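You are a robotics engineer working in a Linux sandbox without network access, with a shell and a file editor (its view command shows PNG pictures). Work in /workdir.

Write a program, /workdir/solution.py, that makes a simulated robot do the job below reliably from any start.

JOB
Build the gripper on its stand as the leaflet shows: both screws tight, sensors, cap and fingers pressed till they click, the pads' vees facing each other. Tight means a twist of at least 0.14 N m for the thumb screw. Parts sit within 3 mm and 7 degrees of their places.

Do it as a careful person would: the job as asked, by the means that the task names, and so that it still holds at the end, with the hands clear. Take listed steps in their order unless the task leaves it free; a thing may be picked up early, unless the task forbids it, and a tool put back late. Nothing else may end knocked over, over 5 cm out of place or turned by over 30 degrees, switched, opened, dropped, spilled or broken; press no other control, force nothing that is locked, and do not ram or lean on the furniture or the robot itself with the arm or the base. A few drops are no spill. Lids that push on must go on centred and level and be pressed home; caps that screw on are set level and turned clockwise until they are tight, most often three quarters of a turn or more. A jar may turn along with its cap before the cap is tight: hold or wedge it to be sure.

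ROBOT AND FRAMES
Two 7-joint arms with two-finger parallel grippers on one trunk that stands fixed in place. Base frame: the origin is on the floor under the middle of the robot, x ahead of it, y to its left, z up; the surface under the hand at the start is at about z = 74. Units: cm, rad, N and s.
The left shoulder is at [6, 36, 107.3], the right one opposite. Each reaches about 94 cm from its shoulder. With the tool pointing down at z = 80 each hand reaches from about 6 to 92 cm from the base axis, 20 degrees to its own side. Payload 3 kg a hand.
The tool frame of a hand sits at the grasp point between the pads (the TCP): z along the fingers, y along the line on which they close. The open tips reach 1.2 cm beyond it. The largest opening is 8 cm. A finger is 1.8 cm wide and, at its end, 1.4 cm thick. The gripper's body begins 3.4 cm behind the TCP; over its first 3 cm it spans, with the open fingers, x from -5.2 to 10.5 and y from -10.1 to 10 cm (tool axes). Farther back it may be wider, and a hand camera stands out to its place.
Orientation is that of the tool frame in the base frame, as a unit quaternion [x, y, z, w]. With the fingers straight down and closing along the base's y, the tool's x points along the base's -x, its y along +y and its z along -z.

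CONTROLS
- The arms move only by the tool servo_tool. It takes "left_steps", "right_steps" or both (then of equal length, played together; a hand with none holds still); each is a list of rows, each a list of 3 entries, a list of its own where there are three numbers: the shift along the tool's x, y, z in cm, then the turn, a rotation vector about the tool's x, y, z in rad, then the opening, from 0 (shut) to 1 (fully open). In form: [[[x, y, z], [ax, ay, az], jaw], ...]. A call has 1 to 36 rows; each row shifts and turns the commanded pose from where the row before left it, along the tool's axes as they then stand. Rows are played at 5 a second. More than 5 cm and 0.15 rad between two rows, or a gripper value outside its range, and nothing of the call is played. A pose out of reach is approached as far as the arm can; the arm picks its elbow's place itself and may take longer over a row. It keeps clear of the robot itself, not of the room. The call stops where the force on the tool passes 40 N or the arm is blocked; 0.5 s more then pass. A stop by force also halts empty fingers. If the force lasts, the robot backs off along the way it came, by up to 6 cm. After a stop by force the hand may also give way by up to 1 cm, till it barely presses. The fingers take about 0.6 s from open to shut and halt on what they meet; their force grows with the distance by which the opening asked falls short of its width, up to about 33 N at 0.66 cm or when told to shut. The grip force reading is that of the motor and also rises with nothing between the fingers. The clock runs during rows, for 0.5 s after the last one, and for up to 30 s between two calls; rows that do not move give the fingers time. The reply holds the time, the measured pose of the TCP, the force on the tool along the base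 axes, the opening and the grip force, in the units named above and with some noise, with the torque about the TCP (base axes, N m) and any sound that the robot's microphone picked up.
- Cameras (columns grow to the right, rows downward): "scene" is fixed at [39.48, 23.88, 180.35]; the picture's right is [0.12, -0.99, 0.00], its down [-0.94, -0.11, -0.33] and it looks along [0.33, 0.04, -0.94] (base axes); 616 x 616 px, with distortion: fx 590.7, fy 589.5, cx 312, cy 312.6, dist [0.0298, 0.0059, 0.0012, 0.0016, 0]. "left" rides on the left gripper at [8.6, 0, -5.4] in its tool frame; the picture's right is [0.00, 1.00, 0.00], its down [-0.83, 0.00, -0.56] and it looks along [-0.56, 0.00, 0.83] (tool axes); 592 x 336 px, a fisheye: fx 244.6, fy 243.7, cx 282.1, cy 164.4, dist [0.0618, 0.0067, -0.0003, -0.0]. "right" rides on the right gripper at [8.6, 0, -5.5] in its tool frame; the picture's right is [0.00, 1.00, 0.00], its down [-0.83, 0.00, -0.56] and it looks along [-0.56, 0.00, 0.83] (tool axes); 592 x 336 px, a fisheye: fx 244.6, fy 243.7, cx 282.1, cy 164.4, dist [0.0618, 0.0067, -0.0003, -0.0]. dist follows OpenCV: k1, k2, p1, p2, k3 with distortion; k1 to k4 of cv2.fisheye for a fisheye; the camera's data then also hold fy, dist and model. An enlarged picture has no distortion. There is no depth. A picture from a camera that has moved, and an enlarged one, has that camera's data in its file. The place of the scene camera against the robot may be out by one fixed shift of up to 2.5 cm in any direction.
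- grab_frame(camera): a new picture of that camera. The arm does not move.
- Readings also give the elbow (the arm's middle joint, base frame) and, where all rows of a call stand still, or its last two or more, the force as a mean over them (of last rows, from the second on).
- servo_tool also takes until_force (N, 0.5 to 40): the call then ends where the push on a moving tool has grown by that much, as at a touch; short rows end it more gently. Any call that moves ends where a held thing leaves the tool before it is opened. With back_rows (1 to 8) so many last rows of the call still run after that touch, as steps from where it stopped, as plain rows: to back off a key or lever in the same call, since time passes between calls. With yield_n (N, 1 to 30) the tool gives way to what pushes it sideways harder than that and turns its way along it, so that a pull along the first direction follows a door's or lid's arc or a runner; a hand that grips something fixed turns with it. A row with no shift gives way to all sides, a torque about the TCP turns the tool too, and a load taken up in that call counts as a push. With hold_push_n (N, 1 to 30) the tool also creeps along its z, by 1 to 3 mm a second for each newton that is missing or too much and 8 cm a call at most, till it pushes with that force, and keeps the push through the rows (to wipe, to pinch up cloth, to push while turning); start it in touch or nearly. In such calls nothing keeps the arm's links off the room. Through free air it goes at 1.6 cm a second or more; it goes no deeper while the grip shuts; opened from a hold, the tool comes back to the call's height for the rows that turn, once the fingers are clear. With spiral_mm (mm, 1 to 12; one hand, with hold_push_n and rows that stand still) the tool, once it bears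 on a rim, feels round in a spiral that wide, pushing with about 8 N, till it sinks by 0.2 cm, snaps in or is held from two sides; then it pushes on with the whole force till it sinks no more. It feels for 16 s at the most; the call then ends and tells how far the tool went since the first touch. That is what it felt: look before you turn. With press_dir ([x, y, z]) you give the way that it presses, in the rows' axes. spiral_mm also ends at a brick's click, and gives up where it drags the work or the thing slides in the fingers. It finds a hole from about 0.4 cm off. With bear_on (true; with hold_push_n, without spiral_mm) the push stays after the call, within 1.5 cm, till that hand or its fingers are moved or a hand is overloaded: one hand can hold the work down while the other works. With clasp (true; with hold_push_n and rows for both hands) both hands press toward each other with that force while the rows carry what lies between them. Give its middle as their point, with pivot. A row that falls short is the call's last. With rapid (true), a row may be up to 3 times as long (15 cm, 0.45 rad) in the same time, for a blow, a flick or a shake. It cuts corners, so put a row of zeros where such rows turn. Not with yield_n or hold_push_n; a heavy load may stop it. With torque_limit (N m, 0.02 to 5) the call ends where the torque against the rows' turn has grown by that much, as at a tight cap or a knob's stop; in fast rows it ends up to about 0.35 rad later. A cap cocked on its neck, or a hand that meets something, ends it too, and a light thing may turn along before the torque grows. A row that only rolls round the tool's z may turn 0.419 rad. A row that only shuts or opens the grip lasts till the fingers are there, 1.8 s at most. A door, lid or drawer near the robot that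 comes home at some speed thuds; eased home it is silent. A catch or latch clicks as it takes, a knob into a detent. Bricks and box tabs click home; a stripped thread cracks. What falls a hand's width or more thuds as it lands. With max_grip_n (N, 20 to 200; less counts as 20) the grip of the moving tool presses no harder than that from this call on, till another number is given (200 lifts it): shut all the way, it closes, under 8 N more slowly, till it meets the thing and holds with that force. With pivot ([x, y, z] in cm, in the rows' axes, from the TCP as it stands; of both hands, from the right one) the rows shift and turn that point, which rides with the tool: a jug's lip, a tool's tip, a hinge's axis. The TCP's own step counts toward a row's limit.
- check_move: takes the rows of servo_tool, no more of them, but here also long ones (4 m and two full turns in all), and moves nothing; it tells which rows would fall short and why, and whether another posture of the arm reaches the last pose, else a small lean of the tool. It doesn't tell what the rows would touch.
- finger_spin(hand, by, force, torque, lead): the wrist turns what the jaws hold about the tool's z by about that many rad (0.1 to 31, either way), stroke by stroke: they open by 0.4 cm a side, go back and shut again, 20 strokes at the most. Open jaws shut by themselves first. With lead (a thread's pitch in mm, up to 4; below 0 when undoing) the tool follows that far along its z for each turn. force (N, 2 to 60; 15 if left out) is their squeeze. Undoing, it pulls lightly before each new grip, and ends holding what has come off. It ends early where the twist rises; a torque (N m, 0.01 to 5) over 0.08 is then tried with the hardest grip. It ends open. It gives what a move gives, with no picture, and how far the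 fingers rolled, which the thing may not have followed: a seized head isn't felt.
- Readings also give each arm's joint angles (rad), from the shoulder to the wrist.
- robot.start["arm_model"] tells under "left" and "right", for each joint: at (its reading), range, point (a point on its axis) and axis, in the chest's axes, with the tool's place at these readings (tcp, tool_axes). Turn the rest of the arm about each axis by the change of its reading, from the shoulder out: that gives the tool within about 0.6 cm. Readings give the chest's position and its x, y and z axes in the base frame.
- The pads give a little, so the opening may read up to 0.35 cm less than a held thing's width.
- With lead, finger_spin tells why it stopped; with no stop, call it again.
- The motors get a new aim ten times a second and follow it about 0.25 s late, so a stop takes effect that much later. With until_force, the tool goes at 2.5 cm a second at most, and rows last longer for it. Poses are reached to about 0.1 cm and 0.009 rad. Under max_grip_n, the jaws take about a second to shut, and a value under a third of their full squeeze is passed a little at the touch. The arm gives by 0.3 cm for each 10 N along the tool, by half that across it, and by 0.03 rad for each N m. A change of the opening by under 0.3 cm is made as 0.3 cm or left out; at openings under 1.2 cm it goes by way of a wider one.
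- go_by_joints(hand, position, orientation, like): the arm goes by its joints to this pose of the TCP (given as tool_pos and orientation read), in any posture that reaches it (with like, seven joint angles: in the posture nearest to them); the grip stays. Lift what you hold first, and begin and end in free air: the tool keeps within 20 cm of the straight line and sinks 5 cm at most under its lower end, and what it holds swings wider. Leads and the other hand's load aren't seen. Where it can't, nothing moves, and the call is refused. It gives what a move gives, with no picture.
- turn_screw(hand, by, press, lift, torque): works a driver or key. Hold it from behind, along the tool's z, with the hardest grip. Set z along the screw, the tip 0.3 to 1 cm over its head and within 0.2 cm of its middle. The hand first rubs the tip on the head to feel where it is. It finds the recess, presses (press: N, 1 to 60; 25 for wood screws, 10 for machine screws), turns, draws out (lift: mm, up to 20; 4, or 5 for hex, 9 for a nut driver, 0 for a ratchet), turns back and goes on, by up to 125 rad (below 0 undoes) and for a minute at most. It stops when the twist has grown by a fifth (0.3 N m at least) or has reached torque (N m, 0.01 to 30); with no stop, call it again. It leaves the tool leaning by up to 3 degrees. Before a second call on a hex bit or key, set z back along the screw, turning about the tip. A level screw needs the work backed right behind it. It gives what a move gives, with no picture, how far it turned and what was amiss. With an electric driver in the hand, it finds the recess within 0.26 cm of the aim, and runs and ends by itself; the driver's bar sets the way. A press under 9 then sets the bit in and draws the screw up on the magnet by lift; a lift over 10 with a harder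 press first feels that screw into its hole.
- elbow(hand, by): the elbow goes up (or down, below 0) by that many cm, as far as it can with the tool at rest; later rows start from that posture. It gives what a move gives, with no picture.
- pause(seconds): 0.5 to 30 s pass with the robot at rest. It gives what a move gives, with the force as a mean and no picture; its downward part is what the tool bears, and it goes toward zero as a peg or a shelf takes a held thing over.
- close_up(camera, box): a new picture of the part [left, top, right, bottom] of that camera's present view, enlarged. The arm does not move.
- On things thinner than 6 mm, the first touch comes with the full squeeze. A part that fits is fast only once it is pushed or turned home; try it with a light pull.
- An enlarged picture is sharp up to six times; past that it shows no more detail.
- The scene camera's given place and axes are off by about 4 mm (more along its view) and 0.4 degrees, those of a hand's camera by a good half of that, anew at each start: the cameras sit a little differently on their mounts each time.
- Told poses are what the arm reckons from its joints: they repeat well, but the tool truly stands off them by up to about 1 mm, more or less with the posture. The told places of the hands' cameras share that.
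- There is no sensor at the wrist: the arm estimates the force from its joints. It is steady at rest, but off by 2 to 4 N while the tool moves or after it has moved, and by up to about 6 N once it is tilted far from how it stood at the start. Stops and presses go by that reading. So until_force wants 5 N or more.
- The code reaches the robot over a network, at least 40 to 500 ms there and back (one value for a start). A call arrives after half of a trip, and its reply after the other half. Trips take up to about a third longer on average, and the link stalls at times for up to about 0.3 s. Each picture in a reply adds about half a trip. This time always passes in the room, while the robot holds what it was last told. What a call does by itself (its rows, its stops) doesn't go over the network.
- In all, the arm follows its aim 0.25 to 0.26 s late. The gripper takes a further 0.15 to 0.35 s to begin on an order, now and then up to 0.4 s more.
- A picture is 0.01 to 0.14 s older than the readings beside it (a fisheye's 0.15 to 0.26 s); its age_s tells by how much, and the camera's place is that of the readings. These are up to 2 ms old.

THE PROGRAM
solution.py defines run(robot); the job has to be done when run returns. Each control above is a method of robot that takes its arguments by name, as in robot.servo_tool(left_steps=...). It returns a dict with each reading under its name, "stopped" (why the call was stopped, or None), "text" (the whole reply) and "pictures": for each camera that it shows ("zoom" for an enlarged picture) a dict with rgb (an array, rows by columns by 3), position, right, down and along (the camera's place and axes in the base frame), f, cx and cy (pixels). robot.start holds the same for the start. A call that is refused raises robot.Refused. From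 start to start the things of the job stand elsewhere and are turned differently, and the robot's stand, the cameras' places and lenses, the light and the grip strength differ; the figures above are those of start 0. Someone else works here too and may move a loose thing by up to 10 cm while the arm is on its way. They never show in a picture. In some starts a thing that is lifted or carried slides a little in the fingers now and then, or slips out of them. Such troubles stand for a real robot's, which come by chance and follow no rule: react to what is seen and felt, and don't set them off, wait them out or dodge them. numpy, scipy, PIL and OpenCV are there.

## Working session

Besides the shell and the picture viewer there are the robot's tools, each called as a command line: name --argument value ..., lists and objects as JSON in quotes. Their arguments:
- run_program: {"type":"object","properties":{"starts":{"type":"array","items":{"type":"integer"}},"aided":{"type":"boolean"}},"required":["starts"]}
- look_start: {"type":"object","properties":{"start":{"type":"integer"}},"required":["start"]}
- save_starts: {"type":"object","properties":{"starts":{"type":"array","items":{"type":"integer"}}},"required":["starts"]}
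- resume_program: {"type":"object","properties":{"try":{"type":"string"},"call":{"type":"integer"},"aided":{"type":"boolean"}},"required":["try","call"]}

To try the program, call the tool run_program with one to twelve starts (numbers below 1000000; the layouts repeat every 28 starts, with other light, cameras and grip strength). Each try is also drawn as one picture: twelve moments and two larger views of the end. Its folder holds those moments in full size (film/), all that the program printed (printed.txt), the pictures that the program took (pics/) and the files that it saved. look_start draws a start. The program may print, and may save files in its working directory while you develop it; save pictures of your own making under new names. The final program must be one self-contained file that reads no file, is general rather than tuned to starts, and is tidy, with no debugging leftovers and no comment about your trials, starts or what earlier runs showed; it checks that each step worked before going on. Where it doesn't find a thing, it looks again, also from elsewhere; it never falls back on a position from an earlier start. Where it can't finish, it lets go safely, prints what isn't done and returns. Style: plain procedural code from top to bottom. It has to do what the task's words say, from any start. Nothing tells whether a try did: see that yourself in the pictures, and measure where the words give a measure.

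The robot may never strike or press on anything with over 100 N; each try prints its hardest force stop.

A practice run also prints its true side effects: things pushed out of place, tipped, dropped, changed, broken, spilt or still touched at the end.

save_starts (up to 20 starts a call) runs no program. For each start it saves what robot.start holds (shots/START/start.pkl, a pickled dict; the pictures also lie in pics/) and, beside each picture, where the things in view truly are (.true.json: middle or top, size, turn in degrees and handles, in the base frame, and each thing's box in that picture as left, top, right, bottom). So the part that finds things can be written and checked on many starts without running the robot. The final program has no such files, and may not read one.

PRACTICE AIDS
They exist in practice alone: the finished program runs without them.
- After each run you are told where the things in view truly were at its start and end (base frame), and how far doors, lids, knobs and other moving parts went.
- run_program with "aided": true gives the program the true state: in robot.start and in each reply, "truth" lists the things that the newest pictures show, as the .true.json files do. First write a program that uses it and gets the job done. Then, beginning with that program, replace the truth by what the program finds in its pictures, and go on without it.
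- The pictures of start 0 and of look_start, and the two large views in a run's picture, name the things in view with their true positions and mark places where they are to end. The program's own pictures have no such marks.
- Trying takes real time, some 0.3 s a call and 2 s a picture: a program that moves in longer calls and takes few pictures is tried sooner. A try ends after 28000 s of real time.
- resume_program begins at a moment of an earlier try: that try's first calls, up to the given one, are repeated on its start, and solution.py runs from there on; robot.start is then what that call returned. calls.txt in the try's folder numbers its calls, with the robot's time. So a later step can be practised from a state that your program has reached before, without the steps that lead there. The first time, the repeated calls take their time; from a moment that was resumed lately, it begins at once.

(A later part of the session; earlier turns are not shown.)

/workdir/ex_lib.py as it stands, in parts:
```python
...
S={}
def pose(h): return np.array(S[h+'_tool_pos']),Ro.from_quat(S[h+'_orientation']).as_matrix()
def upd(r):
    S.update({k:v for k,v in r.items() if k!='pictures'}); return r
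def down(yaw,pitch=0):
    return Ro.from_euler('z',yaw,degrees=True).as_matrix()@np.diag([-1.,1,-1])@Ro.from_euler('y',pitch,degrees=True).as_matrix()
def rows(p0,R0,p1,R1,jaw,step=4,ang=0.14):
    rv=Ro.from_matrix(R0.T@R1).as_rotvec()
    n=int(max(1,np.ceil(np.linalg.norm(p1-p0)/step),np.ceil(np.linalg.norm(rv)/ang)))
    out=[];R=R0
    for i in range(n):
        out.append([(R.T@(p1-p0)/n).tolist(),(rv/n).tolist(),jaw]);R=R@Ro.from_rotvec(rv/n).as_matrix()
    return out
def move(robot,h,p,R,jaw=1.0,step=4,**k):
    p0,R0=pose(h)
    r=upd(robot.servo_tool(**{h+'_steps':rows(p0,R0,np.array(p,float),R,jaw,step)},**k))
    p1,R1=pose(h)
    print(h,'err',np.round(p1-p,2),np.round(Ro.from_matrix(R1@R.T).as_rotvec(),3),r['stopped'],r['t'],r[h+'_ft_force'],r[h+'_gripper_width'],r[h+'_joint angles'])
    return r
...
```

View /workdir/pics/m0.png

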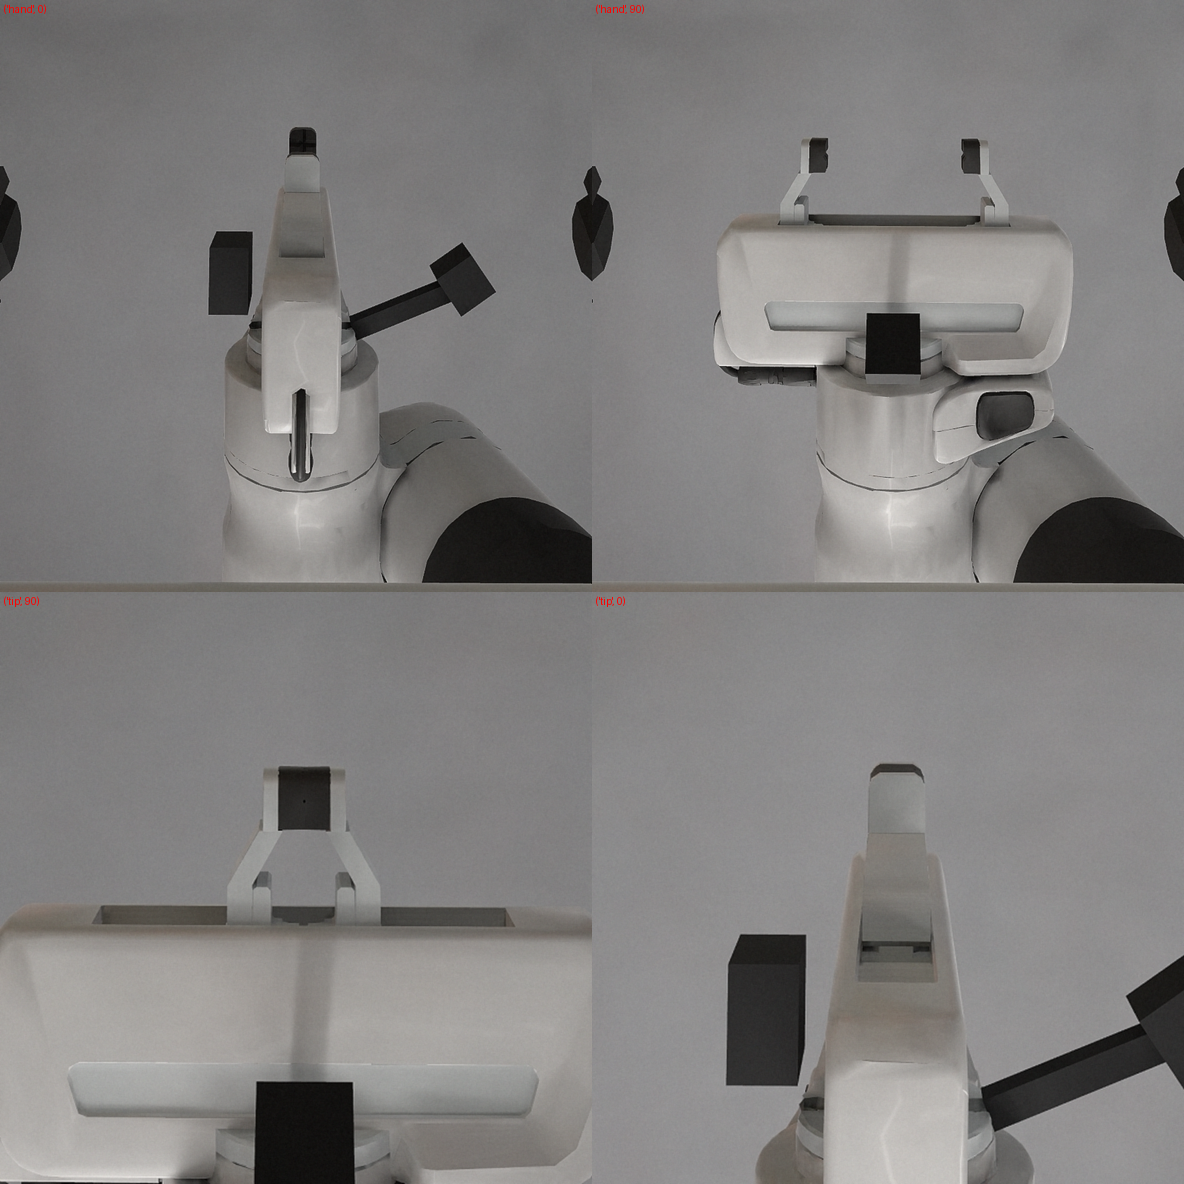

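View /workdir/pics/m1.png

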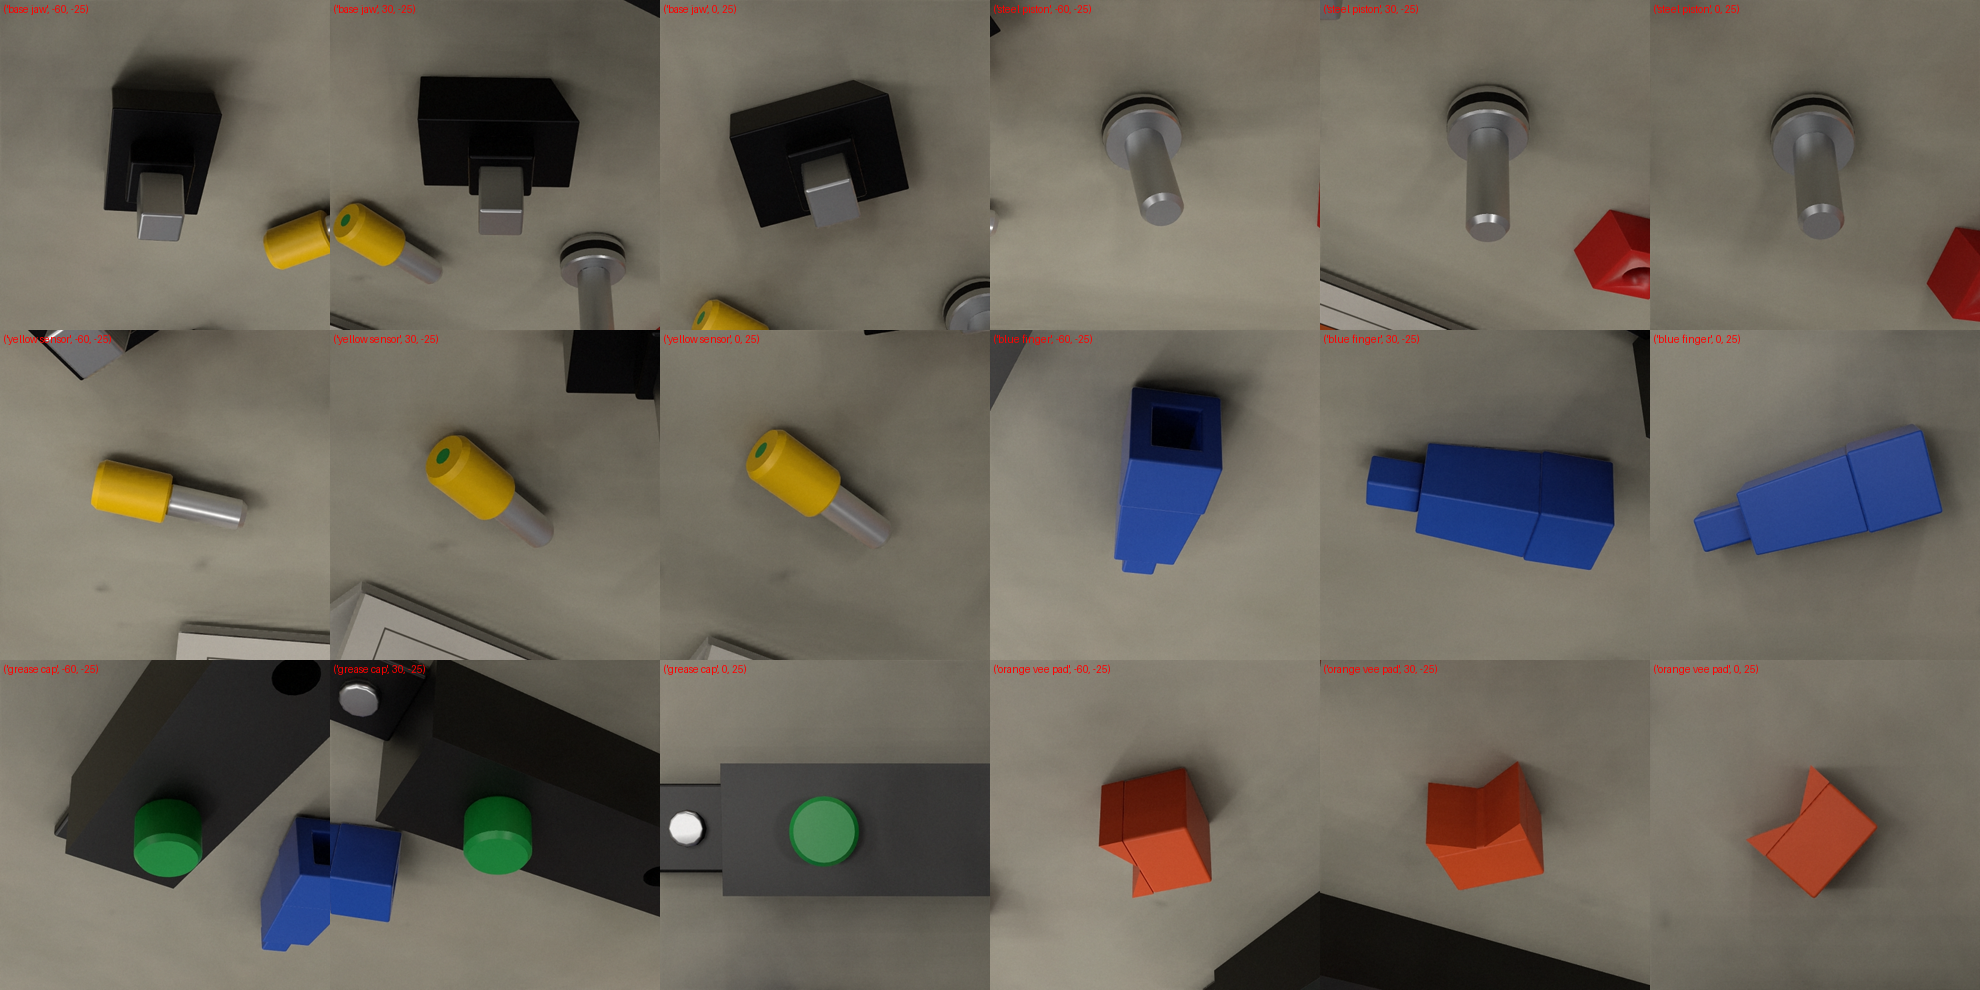

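View /workdir/pics/m2.png

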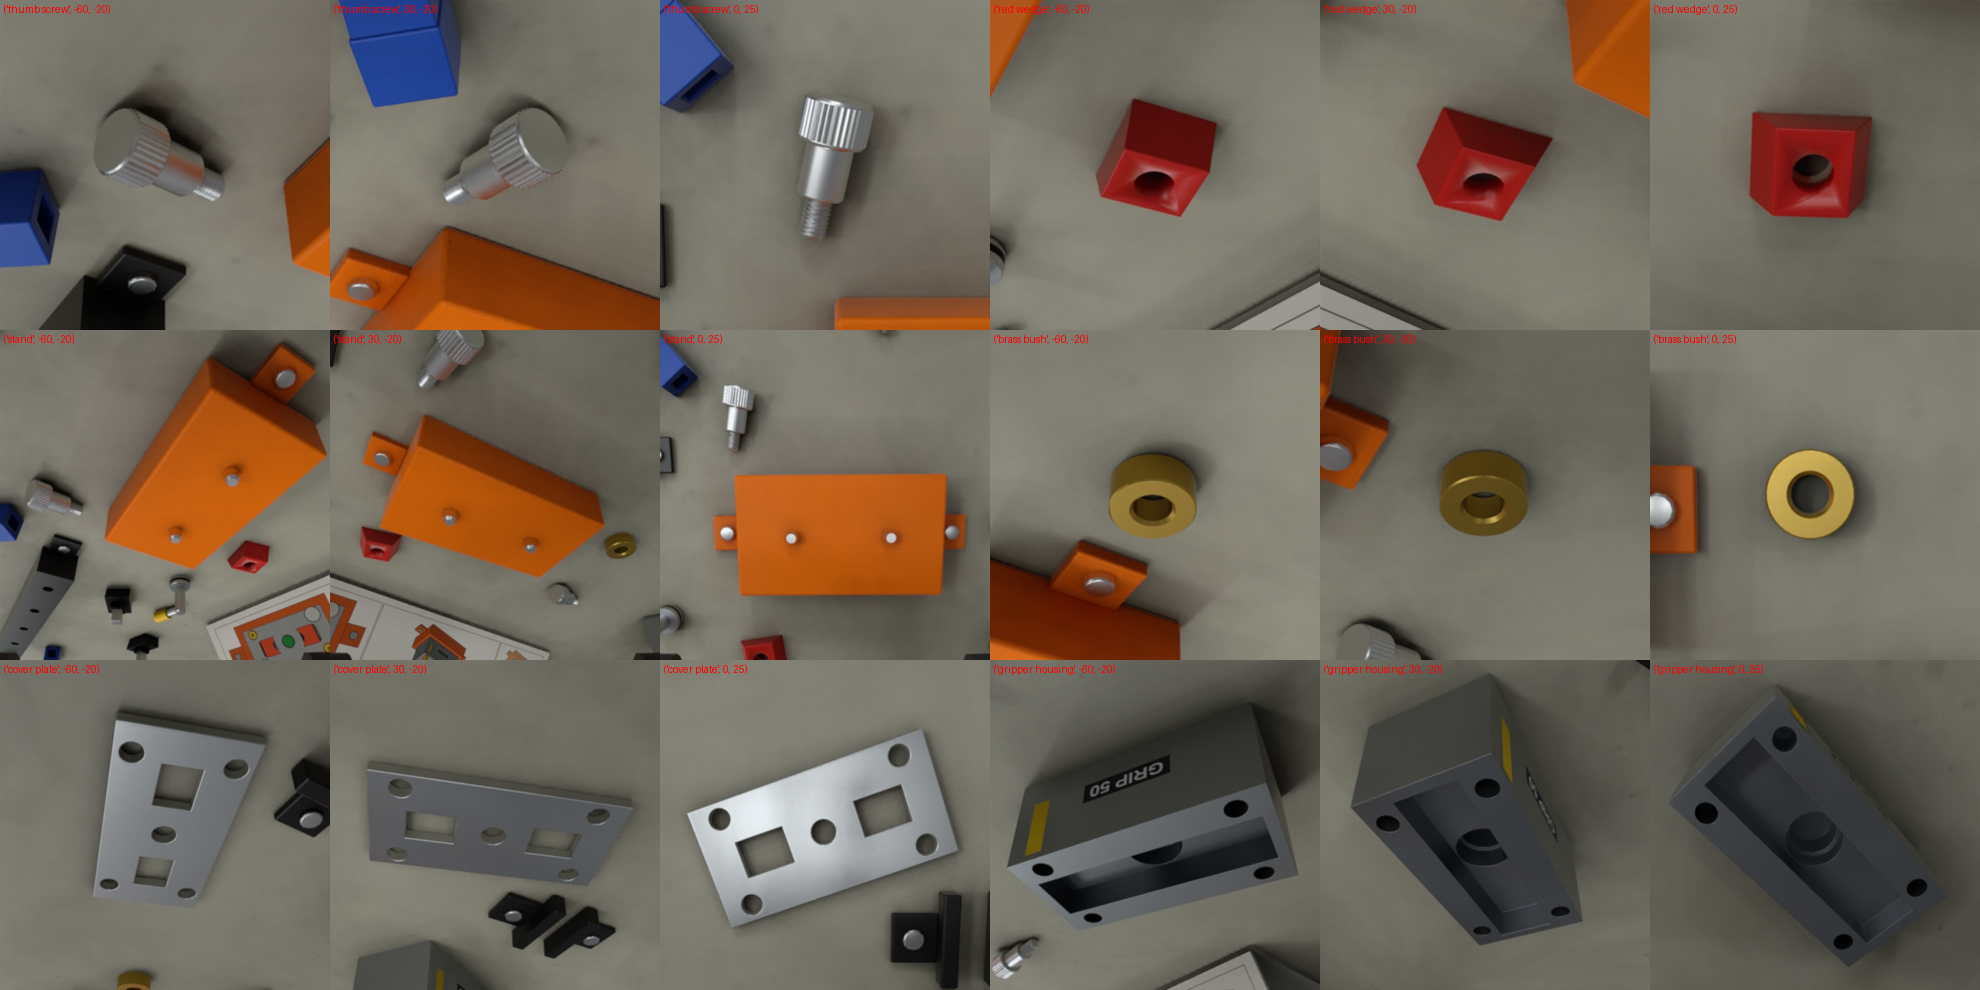

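```bash
cd /workdir; cat > /tmp/a.py <<'EOF'
import json,glob,pickle,numpy as np
from PIL import Image
for s in range(30):
    d=pickle.load(open(f'shots/{s}/start.pkl','rb'))
    th={}
    for f in glob.glob(f'shots/{s}/pics/*.true.json'):
        for t in json.load(open(f))['things']:
            th[(t['name'],tuple(t['centre']))]=t
    far=[]
    for k,t in th.items():
        c=np.array(t['centre'][:2]); r=min(np.linalg.norm(c-[6,36]),np.linalg.norm(c-[6,-36]))
        if r>78.5: far.append(f"{t['name'].split()[-1][:4]}{r:.0f}")
    cap=[t for t in th.values() if 'cap' in t['name']][0]
    c=d['scene'] if 'scene' in d else d['pictures']['scene']
    print(s,d['chest position'],d['arm_model']['left']['point'][0],np.round(c['position']),c['f'],c['rgb'].shape[:2],d['pictures']['left']['f'],cap['centre'],cap['yaw'],np.round(d['left_tool_pos']),np.round(d['right_tool_pos']),far)
W=Image.new('RGB',(308*6,308*4))
for i in range(24): W.paste(Image.open(f'shots/{i+6}/pics/000_scene.png').resize((308,308),Image.LANCZOS),(308*(i%6),308*(i//6)))
W.save('pics/m0.png')
EOF
python3 /tmp/a.py
```

```text
0 [0.01, 0.01, 107.3] [6.0, 36.0, 0.0] [ 39.  24. 180.] 590.7 (616, 616) 244.6 [66.7, -11.0, 77.0] -90.0 [ 46.  32. 101.] [ 51. -11. 108.] ['jaw83', 'sens80']
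1 [0.01, -0.01, 107.28] [6.0, 36.0, 0.0] [ 51.  28. 179.] 672.8 (616, 616) 244.6 [71.7, -21.0, 77.0] -90.0 [ 45.  30. 107.] [ 60. -11.  99.] ['wedg83', 'fing80']
2 [0.01, 0.0, 107.31] [6.0, 36.0, 0.0] [ 33.  22. 211.] 831.3 (616, 616) 244.6 [71.7, -21.0, 77.0] -90.0 [56. 28. 99.] [ 55. -18. 109.] ['bush80', 'wedg83', 'jaw87', 'scre79', 'scre87']
3 [-0.0, -0.01, 107.31] [6.0, 36.0, 0.0] [ 48.  19. 181.] 576.3 (616, 616) 244.6 [66.7, -26.0, 77.0] -90.0 [ 57.  30. 102.] [ 65. -22. 100.] ['fing82', 'scre80']
4 [-0.01, -0.0, 107.3] [6.0, 36.0, 0.0] [ 45.  20. 183.] 617.4 (616, 616) 244.6 [66.7, -16.0, 77.0] -90.0 [ 47.  38. 102.] [ 48.  -6. 104.] ['pad80']
5 [0.01, -0.0, 107.31] [6.0, 36.0, 0.0] [ 44.  38. 182.] 672.4 (616, 616) 244.6 [66.7, -21.0, 77.0] -90.0 [ 50.  27. 106.] [48. -6. 99.] ['jaw84', 'pad83', 'scre80']
6 [-0.0, -0.01, 107.29] [6.0, 36.0, 0.0] [ 43.   2. 180.] 663.0 (616, 616) 244.6 [66.7, -31.0, 77.0] -90.0 [ 54.  28. 106.] [ 52. -18. 107.] ['hous79', 'pad80', 'pad80']
7 [0.0, -0.02, 107.3] [6.0, 36.0, 0.0] [ 53. -13. 174.] 641.0 (616, 616) 244.6 [66.7, -16.0, 77.0] -90.0 [ 51.  30. 101.] [ 55. -11. 107.] []
8 [-0.01, 0.0, 107.28] [6.0, 36.0, 0.0] [ 41.  26. 182.] 615.1 (616, 616) 244.6 [66.7, -26.0, 77.0] -90.0 [ 52.  24. 106.] [ 55. -27. 109.] ['sens81']
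9 [-0.02, 0.01, 107.3] [6.0, 36.0, 0.0] [ 46.  26. 180.] 612.0 (616, 616) 244.6 [66.7, -21.0, 77.0] -90.0 [ 48.  26. 105.] [ 58. -19. 102.] ['scre82', 'scre82']
10 [-0.02, -0.01, 107.29] [6.0, 36.0, 0.0] [ 38. -31. 214.] 831.3 (616, 616) 244.6 [71.7, -31.0, 77.0] -90.0 [ 56.  20. 110.] [ 47. -22. 107.] ['bush79', 'plat81']
11 [0.01, 0.01, 107.29] [6.0, 36.0, 0.0] [ 41. -81. 124.] 726.0 (616, 616) 244.6 [66.7, -31.0, 77.0] -90.0 [ 58.  29. 107.] [ 51. -21. 106.] []
12 [-0.0, -0.0, 107.31] [6.0, 36.0, 0.0] [ 42. -14. 184.] 566.3 (616, 616) 244.6 [66.7, -31.0, 77.0] -90.0 [ 63.  29. 105.] [ 62. -26. 102.] ['pad79', 'jaw86', 'pad82']
13 [0.01, -0.0, 107.31] [6.0, 36.0, 0.0] [ 42. -34. 180.] 691.5 (616, 616) 244.6 [66.7, -41.0, 77.0] -90.0 [ 58.  13. 109.] [ 47. -33. 105.] ['pist80']
14 [-0.01, -0.01, 107.31] [6.0, 36.0, 0.0] [ 36.  36. 176.] 521.0 (616, 616) 244.6 [66.7, -16.0, 77.0] -90.0 [ 47.  41. 101.] [ 69. -12. 103.] ['wedg83', 'jaw80', 'scre80']
15 [0.01, -0.01, 107.29] [6.0, 36.0, 0.0] [ 49.  45. 174.] 555.1 (616, 616) 244.6 [66.7, -16.0, 77.0] -90.0 [ 47.  26. 103.] [ 56. -15. 105.] ['jaw79']
16 [-0.0, -0.0, 107.29] [6.0, 36.0, 0.0] [ 46.  -6. 180.] 562.3 (616, 616) 244.6 [71.7, -36.0, 77.0] -90.0 [ 60.  26. 108.] [ 47. -22. 108.] ['jaw84', 'scre82']
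17 [0.0, -0.02, 107.31] [6.0, 36.0, 0.0] [ 30.  15. 208.] 831.3 (616, 616) 244.6 [71.7, -21.0, 77.0] -90.0 [ 47.  27. 105.] [ 64. -21. 110.] ['jaw81', 'pad85', 'scre80', 'scre84']
18 [-0.01, 0.0, 107.28] [6.0, 36.0, 0.0] [ 51.  38. 172.] 708.4 (616, 616) 244.6 [66.7, -26.0, 77.0] -90.0 [ 52.  27. 106.] [ 52. -21.  99.] ['scre81']
19 [-0.0, 0.01, 107.31] [6.0, 36.0, 0.0] [ 42.  13. 176.] 616.7 (616, 616) 244.6 [66.7, -16.0, 77.0] -90.0 [ 47.  32. 100.] [ 64. -13. 109.] ['pad83', 'pad79']
20 [-0.02, 0.01, 107.32] [6.0, 36.0, 0.0] [ 43.  25. 172.] 588.1 (616, 616) 244.6 [66.7, -21.0, 77.0] -90.0 [ 52.  40. 102.] [ 53. -12. 103.] ['pad80', 'sens81']
21 [0.0, 0.0, 107.3] [6.0, 36.0, 0.0] [ 43.  11. 185.] 673.7 (616, 616) 244.6 [66.7, -31.0, 77.0] -90.0 [ 47.  22. 104.] [ 54. -17. 104.] ['sens82', 'sens83']
22 [0.02, -0.01, 107.3] [6.0, 36.0, 0.0] [ 43. -10. 176.] 683.4 (616, 616) 244.6 [66.7, -41.0, 77.0] -90.0 [ 54.  16. 106.] [ 57. -32. 102.] []
23 [0.01, 0.01, 107.3] [6.0, 36.0, 0.0] [ 40.  23. 179.] 621.7 (616, 616) 244.6 [66.7, -21.0, 77.0] -90.0 [ 50.  30. 100.] [ 66. -14. 101.] ['sens85', 'scre82']
24 [-0.01, -0.01, 107.31] [6.0, 36.0, 0.0] [ 39.  -2. 177.] 684.1 (616, 616) 244.6 [66.7, -11.0, 77.0] -90.0 [ 51.  38. 103.] [ 48.  -6. 102.] []
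25 [0.01, 0.01, 107.29] [6.0, 36.0, 0.0] [ 54. -59. 153.] 664.2 (616, 616) 244.6 [66.7, -31.0, 77.0] -90.0 [ 60.  27. 105.] [ 47. -22. 103.] ['bush82', 'jaw79', 'jaw80']
26 [-0.01, 0.0, 107.29] [6.0, 36.0, 0.0] [ 50.  26. 182.] 694.4 (616, 616) 244.6 [71.7, -21.0, 77.0] -90.0 [ 52.  42. 102.] [ 62. -13. 108.] ['wedg80', 'jaw85', 'plat80', 'scre87']
27 [-0.0, -0.01, 107.29] [6.0, 36.0, 0.0] [ 35.  -1. 176.] 524.8 (616, 616) 244.6 [66.7, -41.0, 77.0] -90.0 [ 57.  18. 100.] [ 44. -29. 100.] ['jaw80', 'sens82']
28 [-0.0, 0.01, 107.31] [6.0, 36.0, 0.0] [ 50.  48. 179.] 673.0 (616, 616) 244.6 [66.7, -11.0, 77.0] -90.0 [57. 37. 99.] [ 48.  -4. 104.] ['jaw83', 'sens80']
29 [-0.01, 0.0, 107.3] [6.0, 36.0, 0.0] [ 44.  -3. 176.] 719.3 (616, 616) 244.6 [71.7, -21.0, 77.0] -90.0 [ 57.  33. 106.] [ 56. -18. 100.] ['wedg83', 'fing80']
```

View /workdir/pics/m0.png

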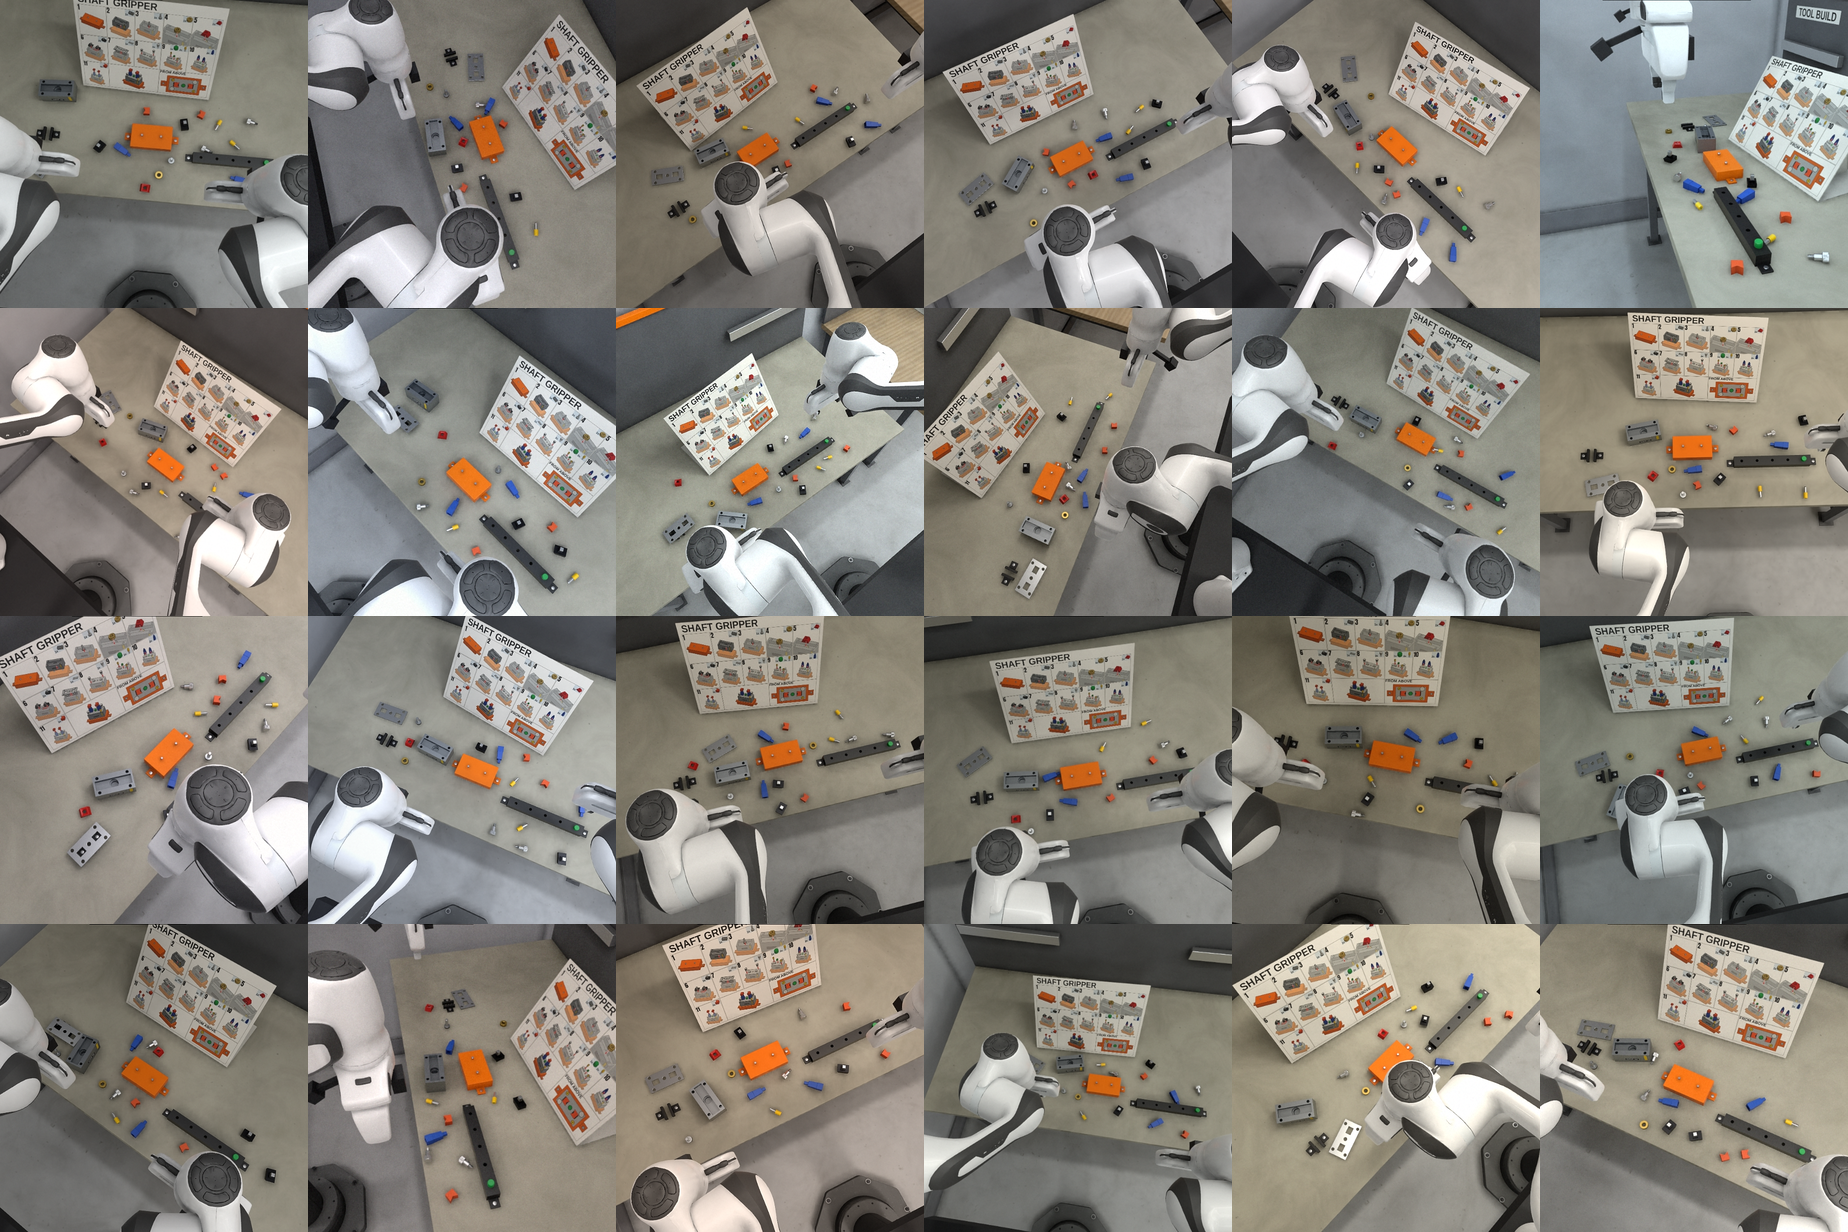

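```bash
cd /workdir; cat ex_lib.py > solution.py; cat >> solution.py <<'EOF'
def run(robot):
    upd(robot.start)
    h='left'
    tgt=np.array([68,24,90.]);R0=down(0)
    move(robot,h,tgt,R0)
    def show(tag):
        p,R=pose(h); print(tag,np.round((p-tgt)*10,1),np.round(Ro.from_matrix(R@R0.T).as_rotvec()*1000),S['left_ft_force'],S['t'])
    def st(rows,tag,**k):
        upd(robot.servo_tool(left_steps=rows,**k)); show(tag)
    Z=[[0,0,0],[0,0,0],1]
    for i in range(2): upd(robot.pause(seconds=0.5)); show('pause')
    for i in range(3): st([Z],'zero')
    st([Z]*5,'zero5')
    for i in range(8): st([[[-0.03,0,0],[0,0,0],1]],'x+.3')
    for i in range(8): st([[[0.03,0,0],[0,0,0],1]],'x-.3')
    for i in range(6): st([[[0,0.03,0],[0,0,0],1]],'y+.3')
    for i in range(6): st([[[0,-0.03,0],[0,0,0],1]],'y-.3')
    for i in range(4): st([[[0,0,0.5],[0,0,0],1]],'z-5')
    for i in range(4): st([[[0,0,-0.5],[0,0,0],1]],'z+5')
    for i in range(2): 
        st([[[0,0,0.2],[0,0,0],1]]*10,'z-20');st([[[0,0,-0.2],[0,0,0],1]]*10,'z+20')
    for i in range(8):
        p,R=pose(h); st(rows(p,R,tgt,R0,1),'corr')
    st([[[0,0,3],[0,0,0],1]],'z-30')
    for i in range(3):
        r=robot.close_up(camera='left',box=[180,130,380,330]); print({k:v for k,v in r['pictures']['zoom'].items() if k!='rgb'})
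    upd(robot.pause(seconds=0.5)); show('pause')
    r=robot.close_up(camera='left',box=[10,10,110,210]); print(r['text'],r['pictures']['zoom']['rgb'].shape,{k:v for k,v in r['pictures']['zoom'].items() if k!='rgb'})
    r=robot.close_up(camera='left',box=[110,0,470,336]); print(r['text'],r['pictures']['zoom']['rgb'].shape,{k:v for k,v in r['pictures']['zoom'].items() if k!='rgb'})
    r=robot.close_up(camera='left',box=[260,200,300,240]); print(r['text'],r['pictures']['zoom']['rgb'].shape,{k:v for k,v in r['pictures']['zoom'].items() if k!='rgb'})
    r=robot.close_up(camera='left',box=[130,200,430,300]); print(r['text'],r['pictures']['zoom']['rgb'].shape,{k:v for k,v in r['pictures']['zoom'].items() if k!='rgb'})
EOF
```

```text
(no output)
```

run_program --starts '[0]'

```text
start 0: the program ran to its end; ended at 72 s after 64 calls; force stops 0; side effects: none; picture: runs/007_start0/film.png
truly, at the start (base frame, cm): gripper housing middle [81.6, 56.0, 76.4], turned -125.0 degrees; steel piston middle [78.2, 12.5, 75.8], turned 32.0 degrees; brass bush middle [71.6, 36.9, 74.5], turned -73.0 degrees; red wedge middle [81.0, 19.4, 74.6], turned 98.0 degrees; base jaw middle [74.3, 6.9, 75.6], turned -61.0 degrees; orange vee pad middle [59.2, -7.1, 74.9], turned 48.0 degrees; base jaw middle [81.9, -2.9, 75.6], turned 73.0 degrees; orange vee pad middle [55.9, -13.7, 74.9], turned -59.0 degrees; cover plate middle [65.5, 51.6, 74.2], turned -71.0 degrees; blue finger middle [60.1, 13.1, 74.9], turned -140.0 degrees; blue finger middle [73.3, -14.1, 74.9], turned -70.0 degrees; thumb screw middle [80.4, 38.2, 74.7], turned 122.0 degrees; yellow sensor middle [57.5, 27.2, 74.6], turned 30.0 degrees; thumb screw middle [64.5, 18.2, 74.8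], turned -64.0 degrees; yellow sensor middle [80.4, 6.8, 74.6], turned 68.0 degrees; grease cap middle [66.7, -11.0, 77.0], turned -90.0 degrees
truly, at the end (base frame, cm): gripper housing middle [81.6, 56.0, 76.4], turned -125.0 degrees; steel piston middle [78.2, 12.5, 75.8], turned 32.0 degrees; brass bush middle [71.6, 36.9, 74.5], turned -73.0 degrees; red wedge middle [81.0, 19.4, 74.6], turned 98.0 degrees; base jaw middle [74.3, 6.9, 75.6], turned -61.0 degrees; orange vee pad middle [59.2, -7.1, 74.9], turned 48.0 degrees; base jaw middle [81.9, -2.9, 75.6], turned 73.0 degrees; orange vee pad middle [55.9, -13.7, 74.9], turned -59.0 degrees; cover plate middle [65.5, 51.6, 74.2], turned -71.0 degrees; blue finger middle [60.1, 13.1, 74.9], turned -140.0 degrees; blue finger middle [73.3, -14.1, 74.9], turned -70.0 degrees; thumb screw middle [80.4, 38.2, 74.7], turned 122.0 degrees; yellow sensor middle [57.5, 27.2, 74.6], turned 30.0 degrees; thumb screw middle [64.5, 18.2, 74.8], turned -64.0 degrees; yellow sensor middle [80.4, 6.8, 74.6], turned 68.0 degrees; grease cap middle [66.7, -11.0, 77.0], turned -90.0 degrees
0. 0.] [0.4, -1.0, -0.6] 58.7
corr [-0.5 -0.2  0.2] [ 0. -2.  0.] [-0.1, -2.0, -1.1] 59.8
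corr [-0.4 -0.2  0. ] [0. 0. 0.] [-0.1, -2.0, -1.1] 60.9
corr [0.4 0.7 0.2] [0. 0. 0.] [0.3, -2.1, -1.0] 61.9
corr [ 0.6 -0.3 -0.9] [0. 0. 0.] [0.3, -2.5, -0.2] 62.9
corr [-0.6 -0.4  0.5] [0. 0. 0.] [-0.9, -1.9, -0.9] 63.9
corr [0.5 0.8 0.6] [0. 0. 0.] [-1.3, -1.3, -1.0] 65.0
corr [-0.7 -0.3 -0.6] [0. 0. 0.] [-1.8, -1.3, -0.8] 66.0
z-30 [ -0.1  -0.2 -29.9] [0. 2. 0.] [0.0, -0.9, 0.8] 67.0
{'position': array([59.42, 24.01, 92.41]), 'right': array([5.e-04, 1.e+00, 8.e-04]), 'down': array([ 8.288e-01, -8.000e-04,  5.596e-01]), 'along': array([ 5.596e-01,  4.000e-04, -8.288e-01]), 'f': 599.2, 'cx': 302.7, 'cy': 94.0, 'age_s': 0.246}
{'position': array([59.42, 24.02, 92.41]), 'right': array([4.e-04, 1.e+00, 7.e-04]), 'down': array([ 8.287e-01, -6.000e-04,  5.598e-01]), 'along': array([ 5.598e-01,  4.000e-04, -8.287e-01]), 'f': 599.2, 'cx': 302.7, 'cy': 94.0, 'age_s': 0.251}
{'position': array([59.42, 24.02, 92.42]), 'right': array([4.e-04, 1.e+00, 7.e-04]), 'down': array([ 8.286e-01, -7.000e-04,  5.599e-01]), 'along': array([ 5.599e-01,  3.000e-04, -8.286e-01]), 'f': 599.2, 'cx': 302.7, 'cy': 94.0, 'age_s': 0.247}
pause [ -0.4  -0.3 -30.3] [0. 4. 0.] [0.5, -1.4, 0.6] 69.6
0.99 times; it has an f, cx and cy of its own (592, 592, 3) {'position': array([59.42, 24.02, 92.42]), 'right': array([4.e-04, 1.e+00, 7.e-04]), 'down': array([ 8.286e-01, -6.000e-04,  5.598e-01]), 'along': array([ 5.598e-01,  3.000e-04, -8.286e-01]), 'f': 243.3, 'cx': 521.6, 'cy': 521.6, 'age_s': 0.258}
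1.17 times; it has an f, cx and cy of its own (592, 592, 3) {'position': array([59.42, 24.02, 92.42]), 'right': array([4.e-04, 1.e+00, 7.e-04]), 'down': array([ 8.286e-01, -6.000e-04,  5.598e-01]), 'along': array([ 5.598e-01,  4.000e-04, -8.287e-01]), 'f': 287.0, 'cx': 277.4, 'cy': 287.6, 'age_s': 0.23}
9.03 times; it has an f, cx and cy of its own (592, 592, 3) {'position': array([59.42, 24.02, 92.42]), 'right': array([4.e-04, 1.e+00, 7.e-04]), 'down': array([ 8.286e-01, -6.000e-04,  5.598e-01]), 'along': array([ 5.598e-01,  4.000e-04, -8.286e-01]), 'f': 2208.4, 'cx': 315.7, 'cy': -219.2, 'age_s': 0.245}
1.60 times; it has an f, cx and cy of its own (592, 592, 3) {'position': array([59.42, 24.01, 92.42]), 'right': array([4.e-04, 1.e+00, 7.e-04]), 'down': array([ 8.286e-01, -6.000e-04,  5.598e-01]), 'along': array([ 5.598e-01,  3.000e-04, -8.286e-01]), 'f': 392.1, 'cx': 301.0, 'cy': 132.2, 'age_s': 0.25}
```

```bash
cd /workdir; d=$(ls -d runs/* | tail -1); head -62 $d/printed.txt | cut -c1-300
```

```text
left err [-0.06  0.    0.06] [0.    0.002 0.   ] None 2.1 [-0.9, -1.5, 1.9] 8.0 [0.08, 0.461, 0.119, 1.897, -0.073, 0.791, 0.239]
pause [-0.9  0.4  0.2] [0. 0. 0.] [-0.4, -2.5, -0.2] 3.4
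pause [-0.9  0.4  0.2] [0. 0. 0.] [-0.3, -2.6, -0.2] 4.7
zero [-0.9  0.4  0.2] [0. 0. 0.] [-0.4, -2.5, -0.2] 5.7
zero [-0.9  0.4  0.2] [0. 0. 0.] [-0.4, -2.5, -0.3] 6.7
zero [-0.9  0.4  0.2] [0. 0. 0.] [-0.3, -2.6, -0.3] 7.7
zero5 [-0.9  0.4  0.2] [0. 0. 0.] [-0.4, -2.5, -0.2] 9.5
x+.3 [0.3 0.7 0.2] [0. 0. 0.] [-1.6, -1.8, -1.0] 10.6
x+.3 [0.2 0.6 0.1] [0. 0. 0.] [-1.5, -1.8, -1.0] 11.6
x+.3 [0.2 0.7 0.1] [0. 0. 0.] [-1.5, -1.7, -1.0] 12.6
x+.3 [0.9 0.6 0.4] [0. 0. 0.] [-0.8, -0.9, -0.6] 13.6
x+.3 [0.9 0.5 0.5] [0. 0. 0.] [-0.8, -0.9, -0.7] 14.6
x+.3 [1.9 0.5 0.4] [0. 0. 0.] [-0.6, -0.1, -1.2] 15.7
x+.3 [2.  0.5 0.5] [0. 0. 0.] [-0.4, -0.2, -1.3] 16.8
x+.3 [2.  0.5 0.4] [0. 0. 0.] [-0.5, -0.1, -1.2] 17.9
x-.3 [2.  0.5 0.4] [0. 0. 0.] [-0.5, -0.1, -1.2] 18.9
x-.3 [2.  0.5 0.4] [0. 0. 0.] [-0.5, -0.1, -1.2] 19.9
x-.3 [1.  0.3 0.3] [ 0. -2.  0.] [-1.8, -0.7, -1.0] 20.9
x-.3 [0.9 0.4 0.2] [0. 0. 0.] [-1.8, -0.8, -1.0] 21.9
x-.3 [0.9 0.4 0.3] [0. 0. 0.] [-1.8, -0.8, -1.0] 22.9
x-.3 [0.9 0.4 0.3] [0. 0. 0.] [-1.8, -0.8, -0.9] 23.9
x-.3 [-0.1  0.1  0.4] [ 0. -2.  0.] [-2.7, -0.8, -1.2] 25.0
x-.3 [-0.1  0.2  0.4] [0. 0. 0.] [-2.7, -0.8, -1.2] 26.0
y+.3 [-0.1  0.2  0.4] [0. 0. 0.] [-2.6, -0.8, -1.2] 27.0
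y+.3 [-0.4  1.4  0.2] [0. 0. 0.] [-3.4, -2.1, -1.1] 28.0
y+.3 [-0.4  1.4  0.3] [0. 0. 0.] [-3.4, -2.1, -1.2] 29.0
y+.3 [-0.4  1.3  0.3] [0. 0. 0.] [-3.4, -2.1, -1.2] 30.0
y+.3 [-0.4  1.3  0.3] [0. 0. 0.] [-3.4, -2.1, -1.2] 31.0
y+.3 [-0.3  2.4  0.3] [0. 0. 0.] [-2.3, -1.3, -1.1] 32.0
y-.3 [-0.3  2.3  0.3] [0. 0. 0.] [-2.2, -1.3, -1.1] 33.0
y-.3 [-0.1  1.4  0.5] [0. 0. 0.] [-2.2, -0.3, -0.3] 34.1
y-.3 [-0.2  1.4  0.4] [0. 0. 0.] [-2.2, -0.2, -0.4] 35.1
y-.3 [-0.2  1.4  0.4] [0. 0. 0.] [-2.2, -0.3, -0.4] 36.2
y-.3 [0.2 0.3 0.7] [0. 0. 0.] [-1.6, -0.4, 1.1] 37.2
y-.3 [0.2 0.3 0.6] [0. 0. 0.] [-1.5, -0.4, 1.1] 38.1
z-5 [ 0.1  0.3 -4.6] [0. 0. 0.] [0.0, -1.8, -0.5] 39.2
z-5 [ -0.1   0.5 -10. ] [0. 0. 0.] [-0.5, -1.2, 0.7] 40.2
z-5 [  0.    0.4 -14.1] [ 0. -2.  0.] [-1.9, -0.7, 1.4] 41.2
z-5 [ -0.1   0.4 -19.6] [0. 0. 0.] [0.3, -1.5, 1.1] 42.3
z+5 [  0.2   0.3 -15. ] [0. 0. 0.] [0.0, -1.1, -0.5] 43.2
z+5 [-0.3  0.4 -9.8] [0. 0. 0.] [-2.1, -1.9, -1.0] 44.2
z+5 [-0.2  0.5 -4.4] [ 0. -2.  0.] [-0.5, -1.5, 0.0] 45.2
z+5 [-0.1  0.3  0.4] [ 0. -2.  0.] [-0.7, 0.0, -1.2] 46.3
z-20 [  0.    0.6 -19.4] [0. 0. 0.] [-0.2, 0.3, 1.7] 49.1
z+20 [-0.3  0.2  0.7] [ 0. -2.  0.] [-2.2, -1.7, -0.8] 52.0
z-20 [ -0.4   0.5 -19.2] [0. 0. 0.] [0.0, -0.1, -0.1] 54.9
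z+20 [-0.5  0.5  0.3] [ 0. -2.  0.] [0.7, -0.2, 0.6] 57.7
corr [ 0.7 -0.2  0. ] [0. 0. 0.] [0.4, -1.0, -0.6] 58.7
corr [-0.5 -0.2  0.2] [ 0. -2.  0.] [-0.1, -2.0, -1.1] 59.8
corr [-0.4 -0.2  0. ] [0. 0. 0.] [-0.1, -2.0, -1.1] 60.9
corr [0.4 0.7 0.2] [0. 0. 0.] [0.3, -2.1, -1.0] 61.9
corr [ 0.6 -0.3 -0.9] [0. 0. 0.] [0.3, -2.5, -0.2] 62.9
corr [-0.6 -0.4  0.5] [0. 0. 0.] [-0.9, -1.9, -0.9] 63.9
corr [0.5 0.8 0.6] [0. 0. 0.] [-1.3, -1.3, -1.0] 65.0
corr [-0.7 -0.3 -0.6] [0. 0. 0.] [-1.8, -1.3, -0.8] 66.0
z-30 [ -0.1  -0.2 -29.9] [0. 2. 0.] [0.0, -0.9, 0.8] 67.0
{'position': array([59.42, 24.01, 92.41]), 'right': array([5.e-04, 1.e+00, 8.e-04]), 'down': array([ 8.288e-01, -8.000e-04,  5.596e-01]), 'along': array([ 5.596e-01,  4.000e-04, -8.288e-01]), 'f': 599.2, 'cx': 302.7, 'cy': 94.0, 'age_s': 0.246}
{'position': array([59.42, 24.02, 92.41]), 'right': array([4.e-04, 1.e+00, 7.e-04]), 'down': array([ 8.287e-01, -6.000e-04,  5.598e-01]), 'along': array([ 5.598e-01,  4.000e-04, -8.287e-01]), 'f': 599.2, 'cx': 302.7, 'cy': 94.0, 'age_s': 0.251}
{'position': array([59.42, 24.02, 92.42]), 'right': array([4.e-04, 1.e+00, 7.e-04]), 'down': array([ 8.286e-01, -7.000e-04,  5.599e-01]), 'along': array([ 5.599e-01,  3.000e-04, -8.286e-01]), 'f': 599.2, 'cx': 302.7, 'cy': 94.0, 'age_s': 0.247}
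pause [ -0.4  -0.3 -30.3] [0. 4. 0.] [0.5, -1.4, 0.6] 69.6
0.99 times; it has an f, cx and cy of its own (592, 592, 3) {'position': array([59.42, 24.02, 92.42]), 'right': array([4.e-04, 1.e+00, 7.e-04]), 'down': array([ 8.286e-01, -6.000e-04,  5.598e-01]), 'along': array([ 5.598e-01,  3.000e-04, -8.286e-01]), 'f': 243.3, 'cx': 521.6, 'cy': 521.6, 'age_s': 0
1.17 times; it has an f, cx and cy of its own (592, 592, 3) {'position': array([59.42, 24.02, 92.42]), 'right': array([4.e-04, 1.e+00, 7.e-04]), 'down': array([ 8.286e-01, -6.000e-04,  5.598e-01]), 'along': array([ 5.598e-01,  4.000e-04, -8.287e-01]), 'f': 287.0, 'cx': 277.4, 'cy': 287.6, 'age_s': 0
```

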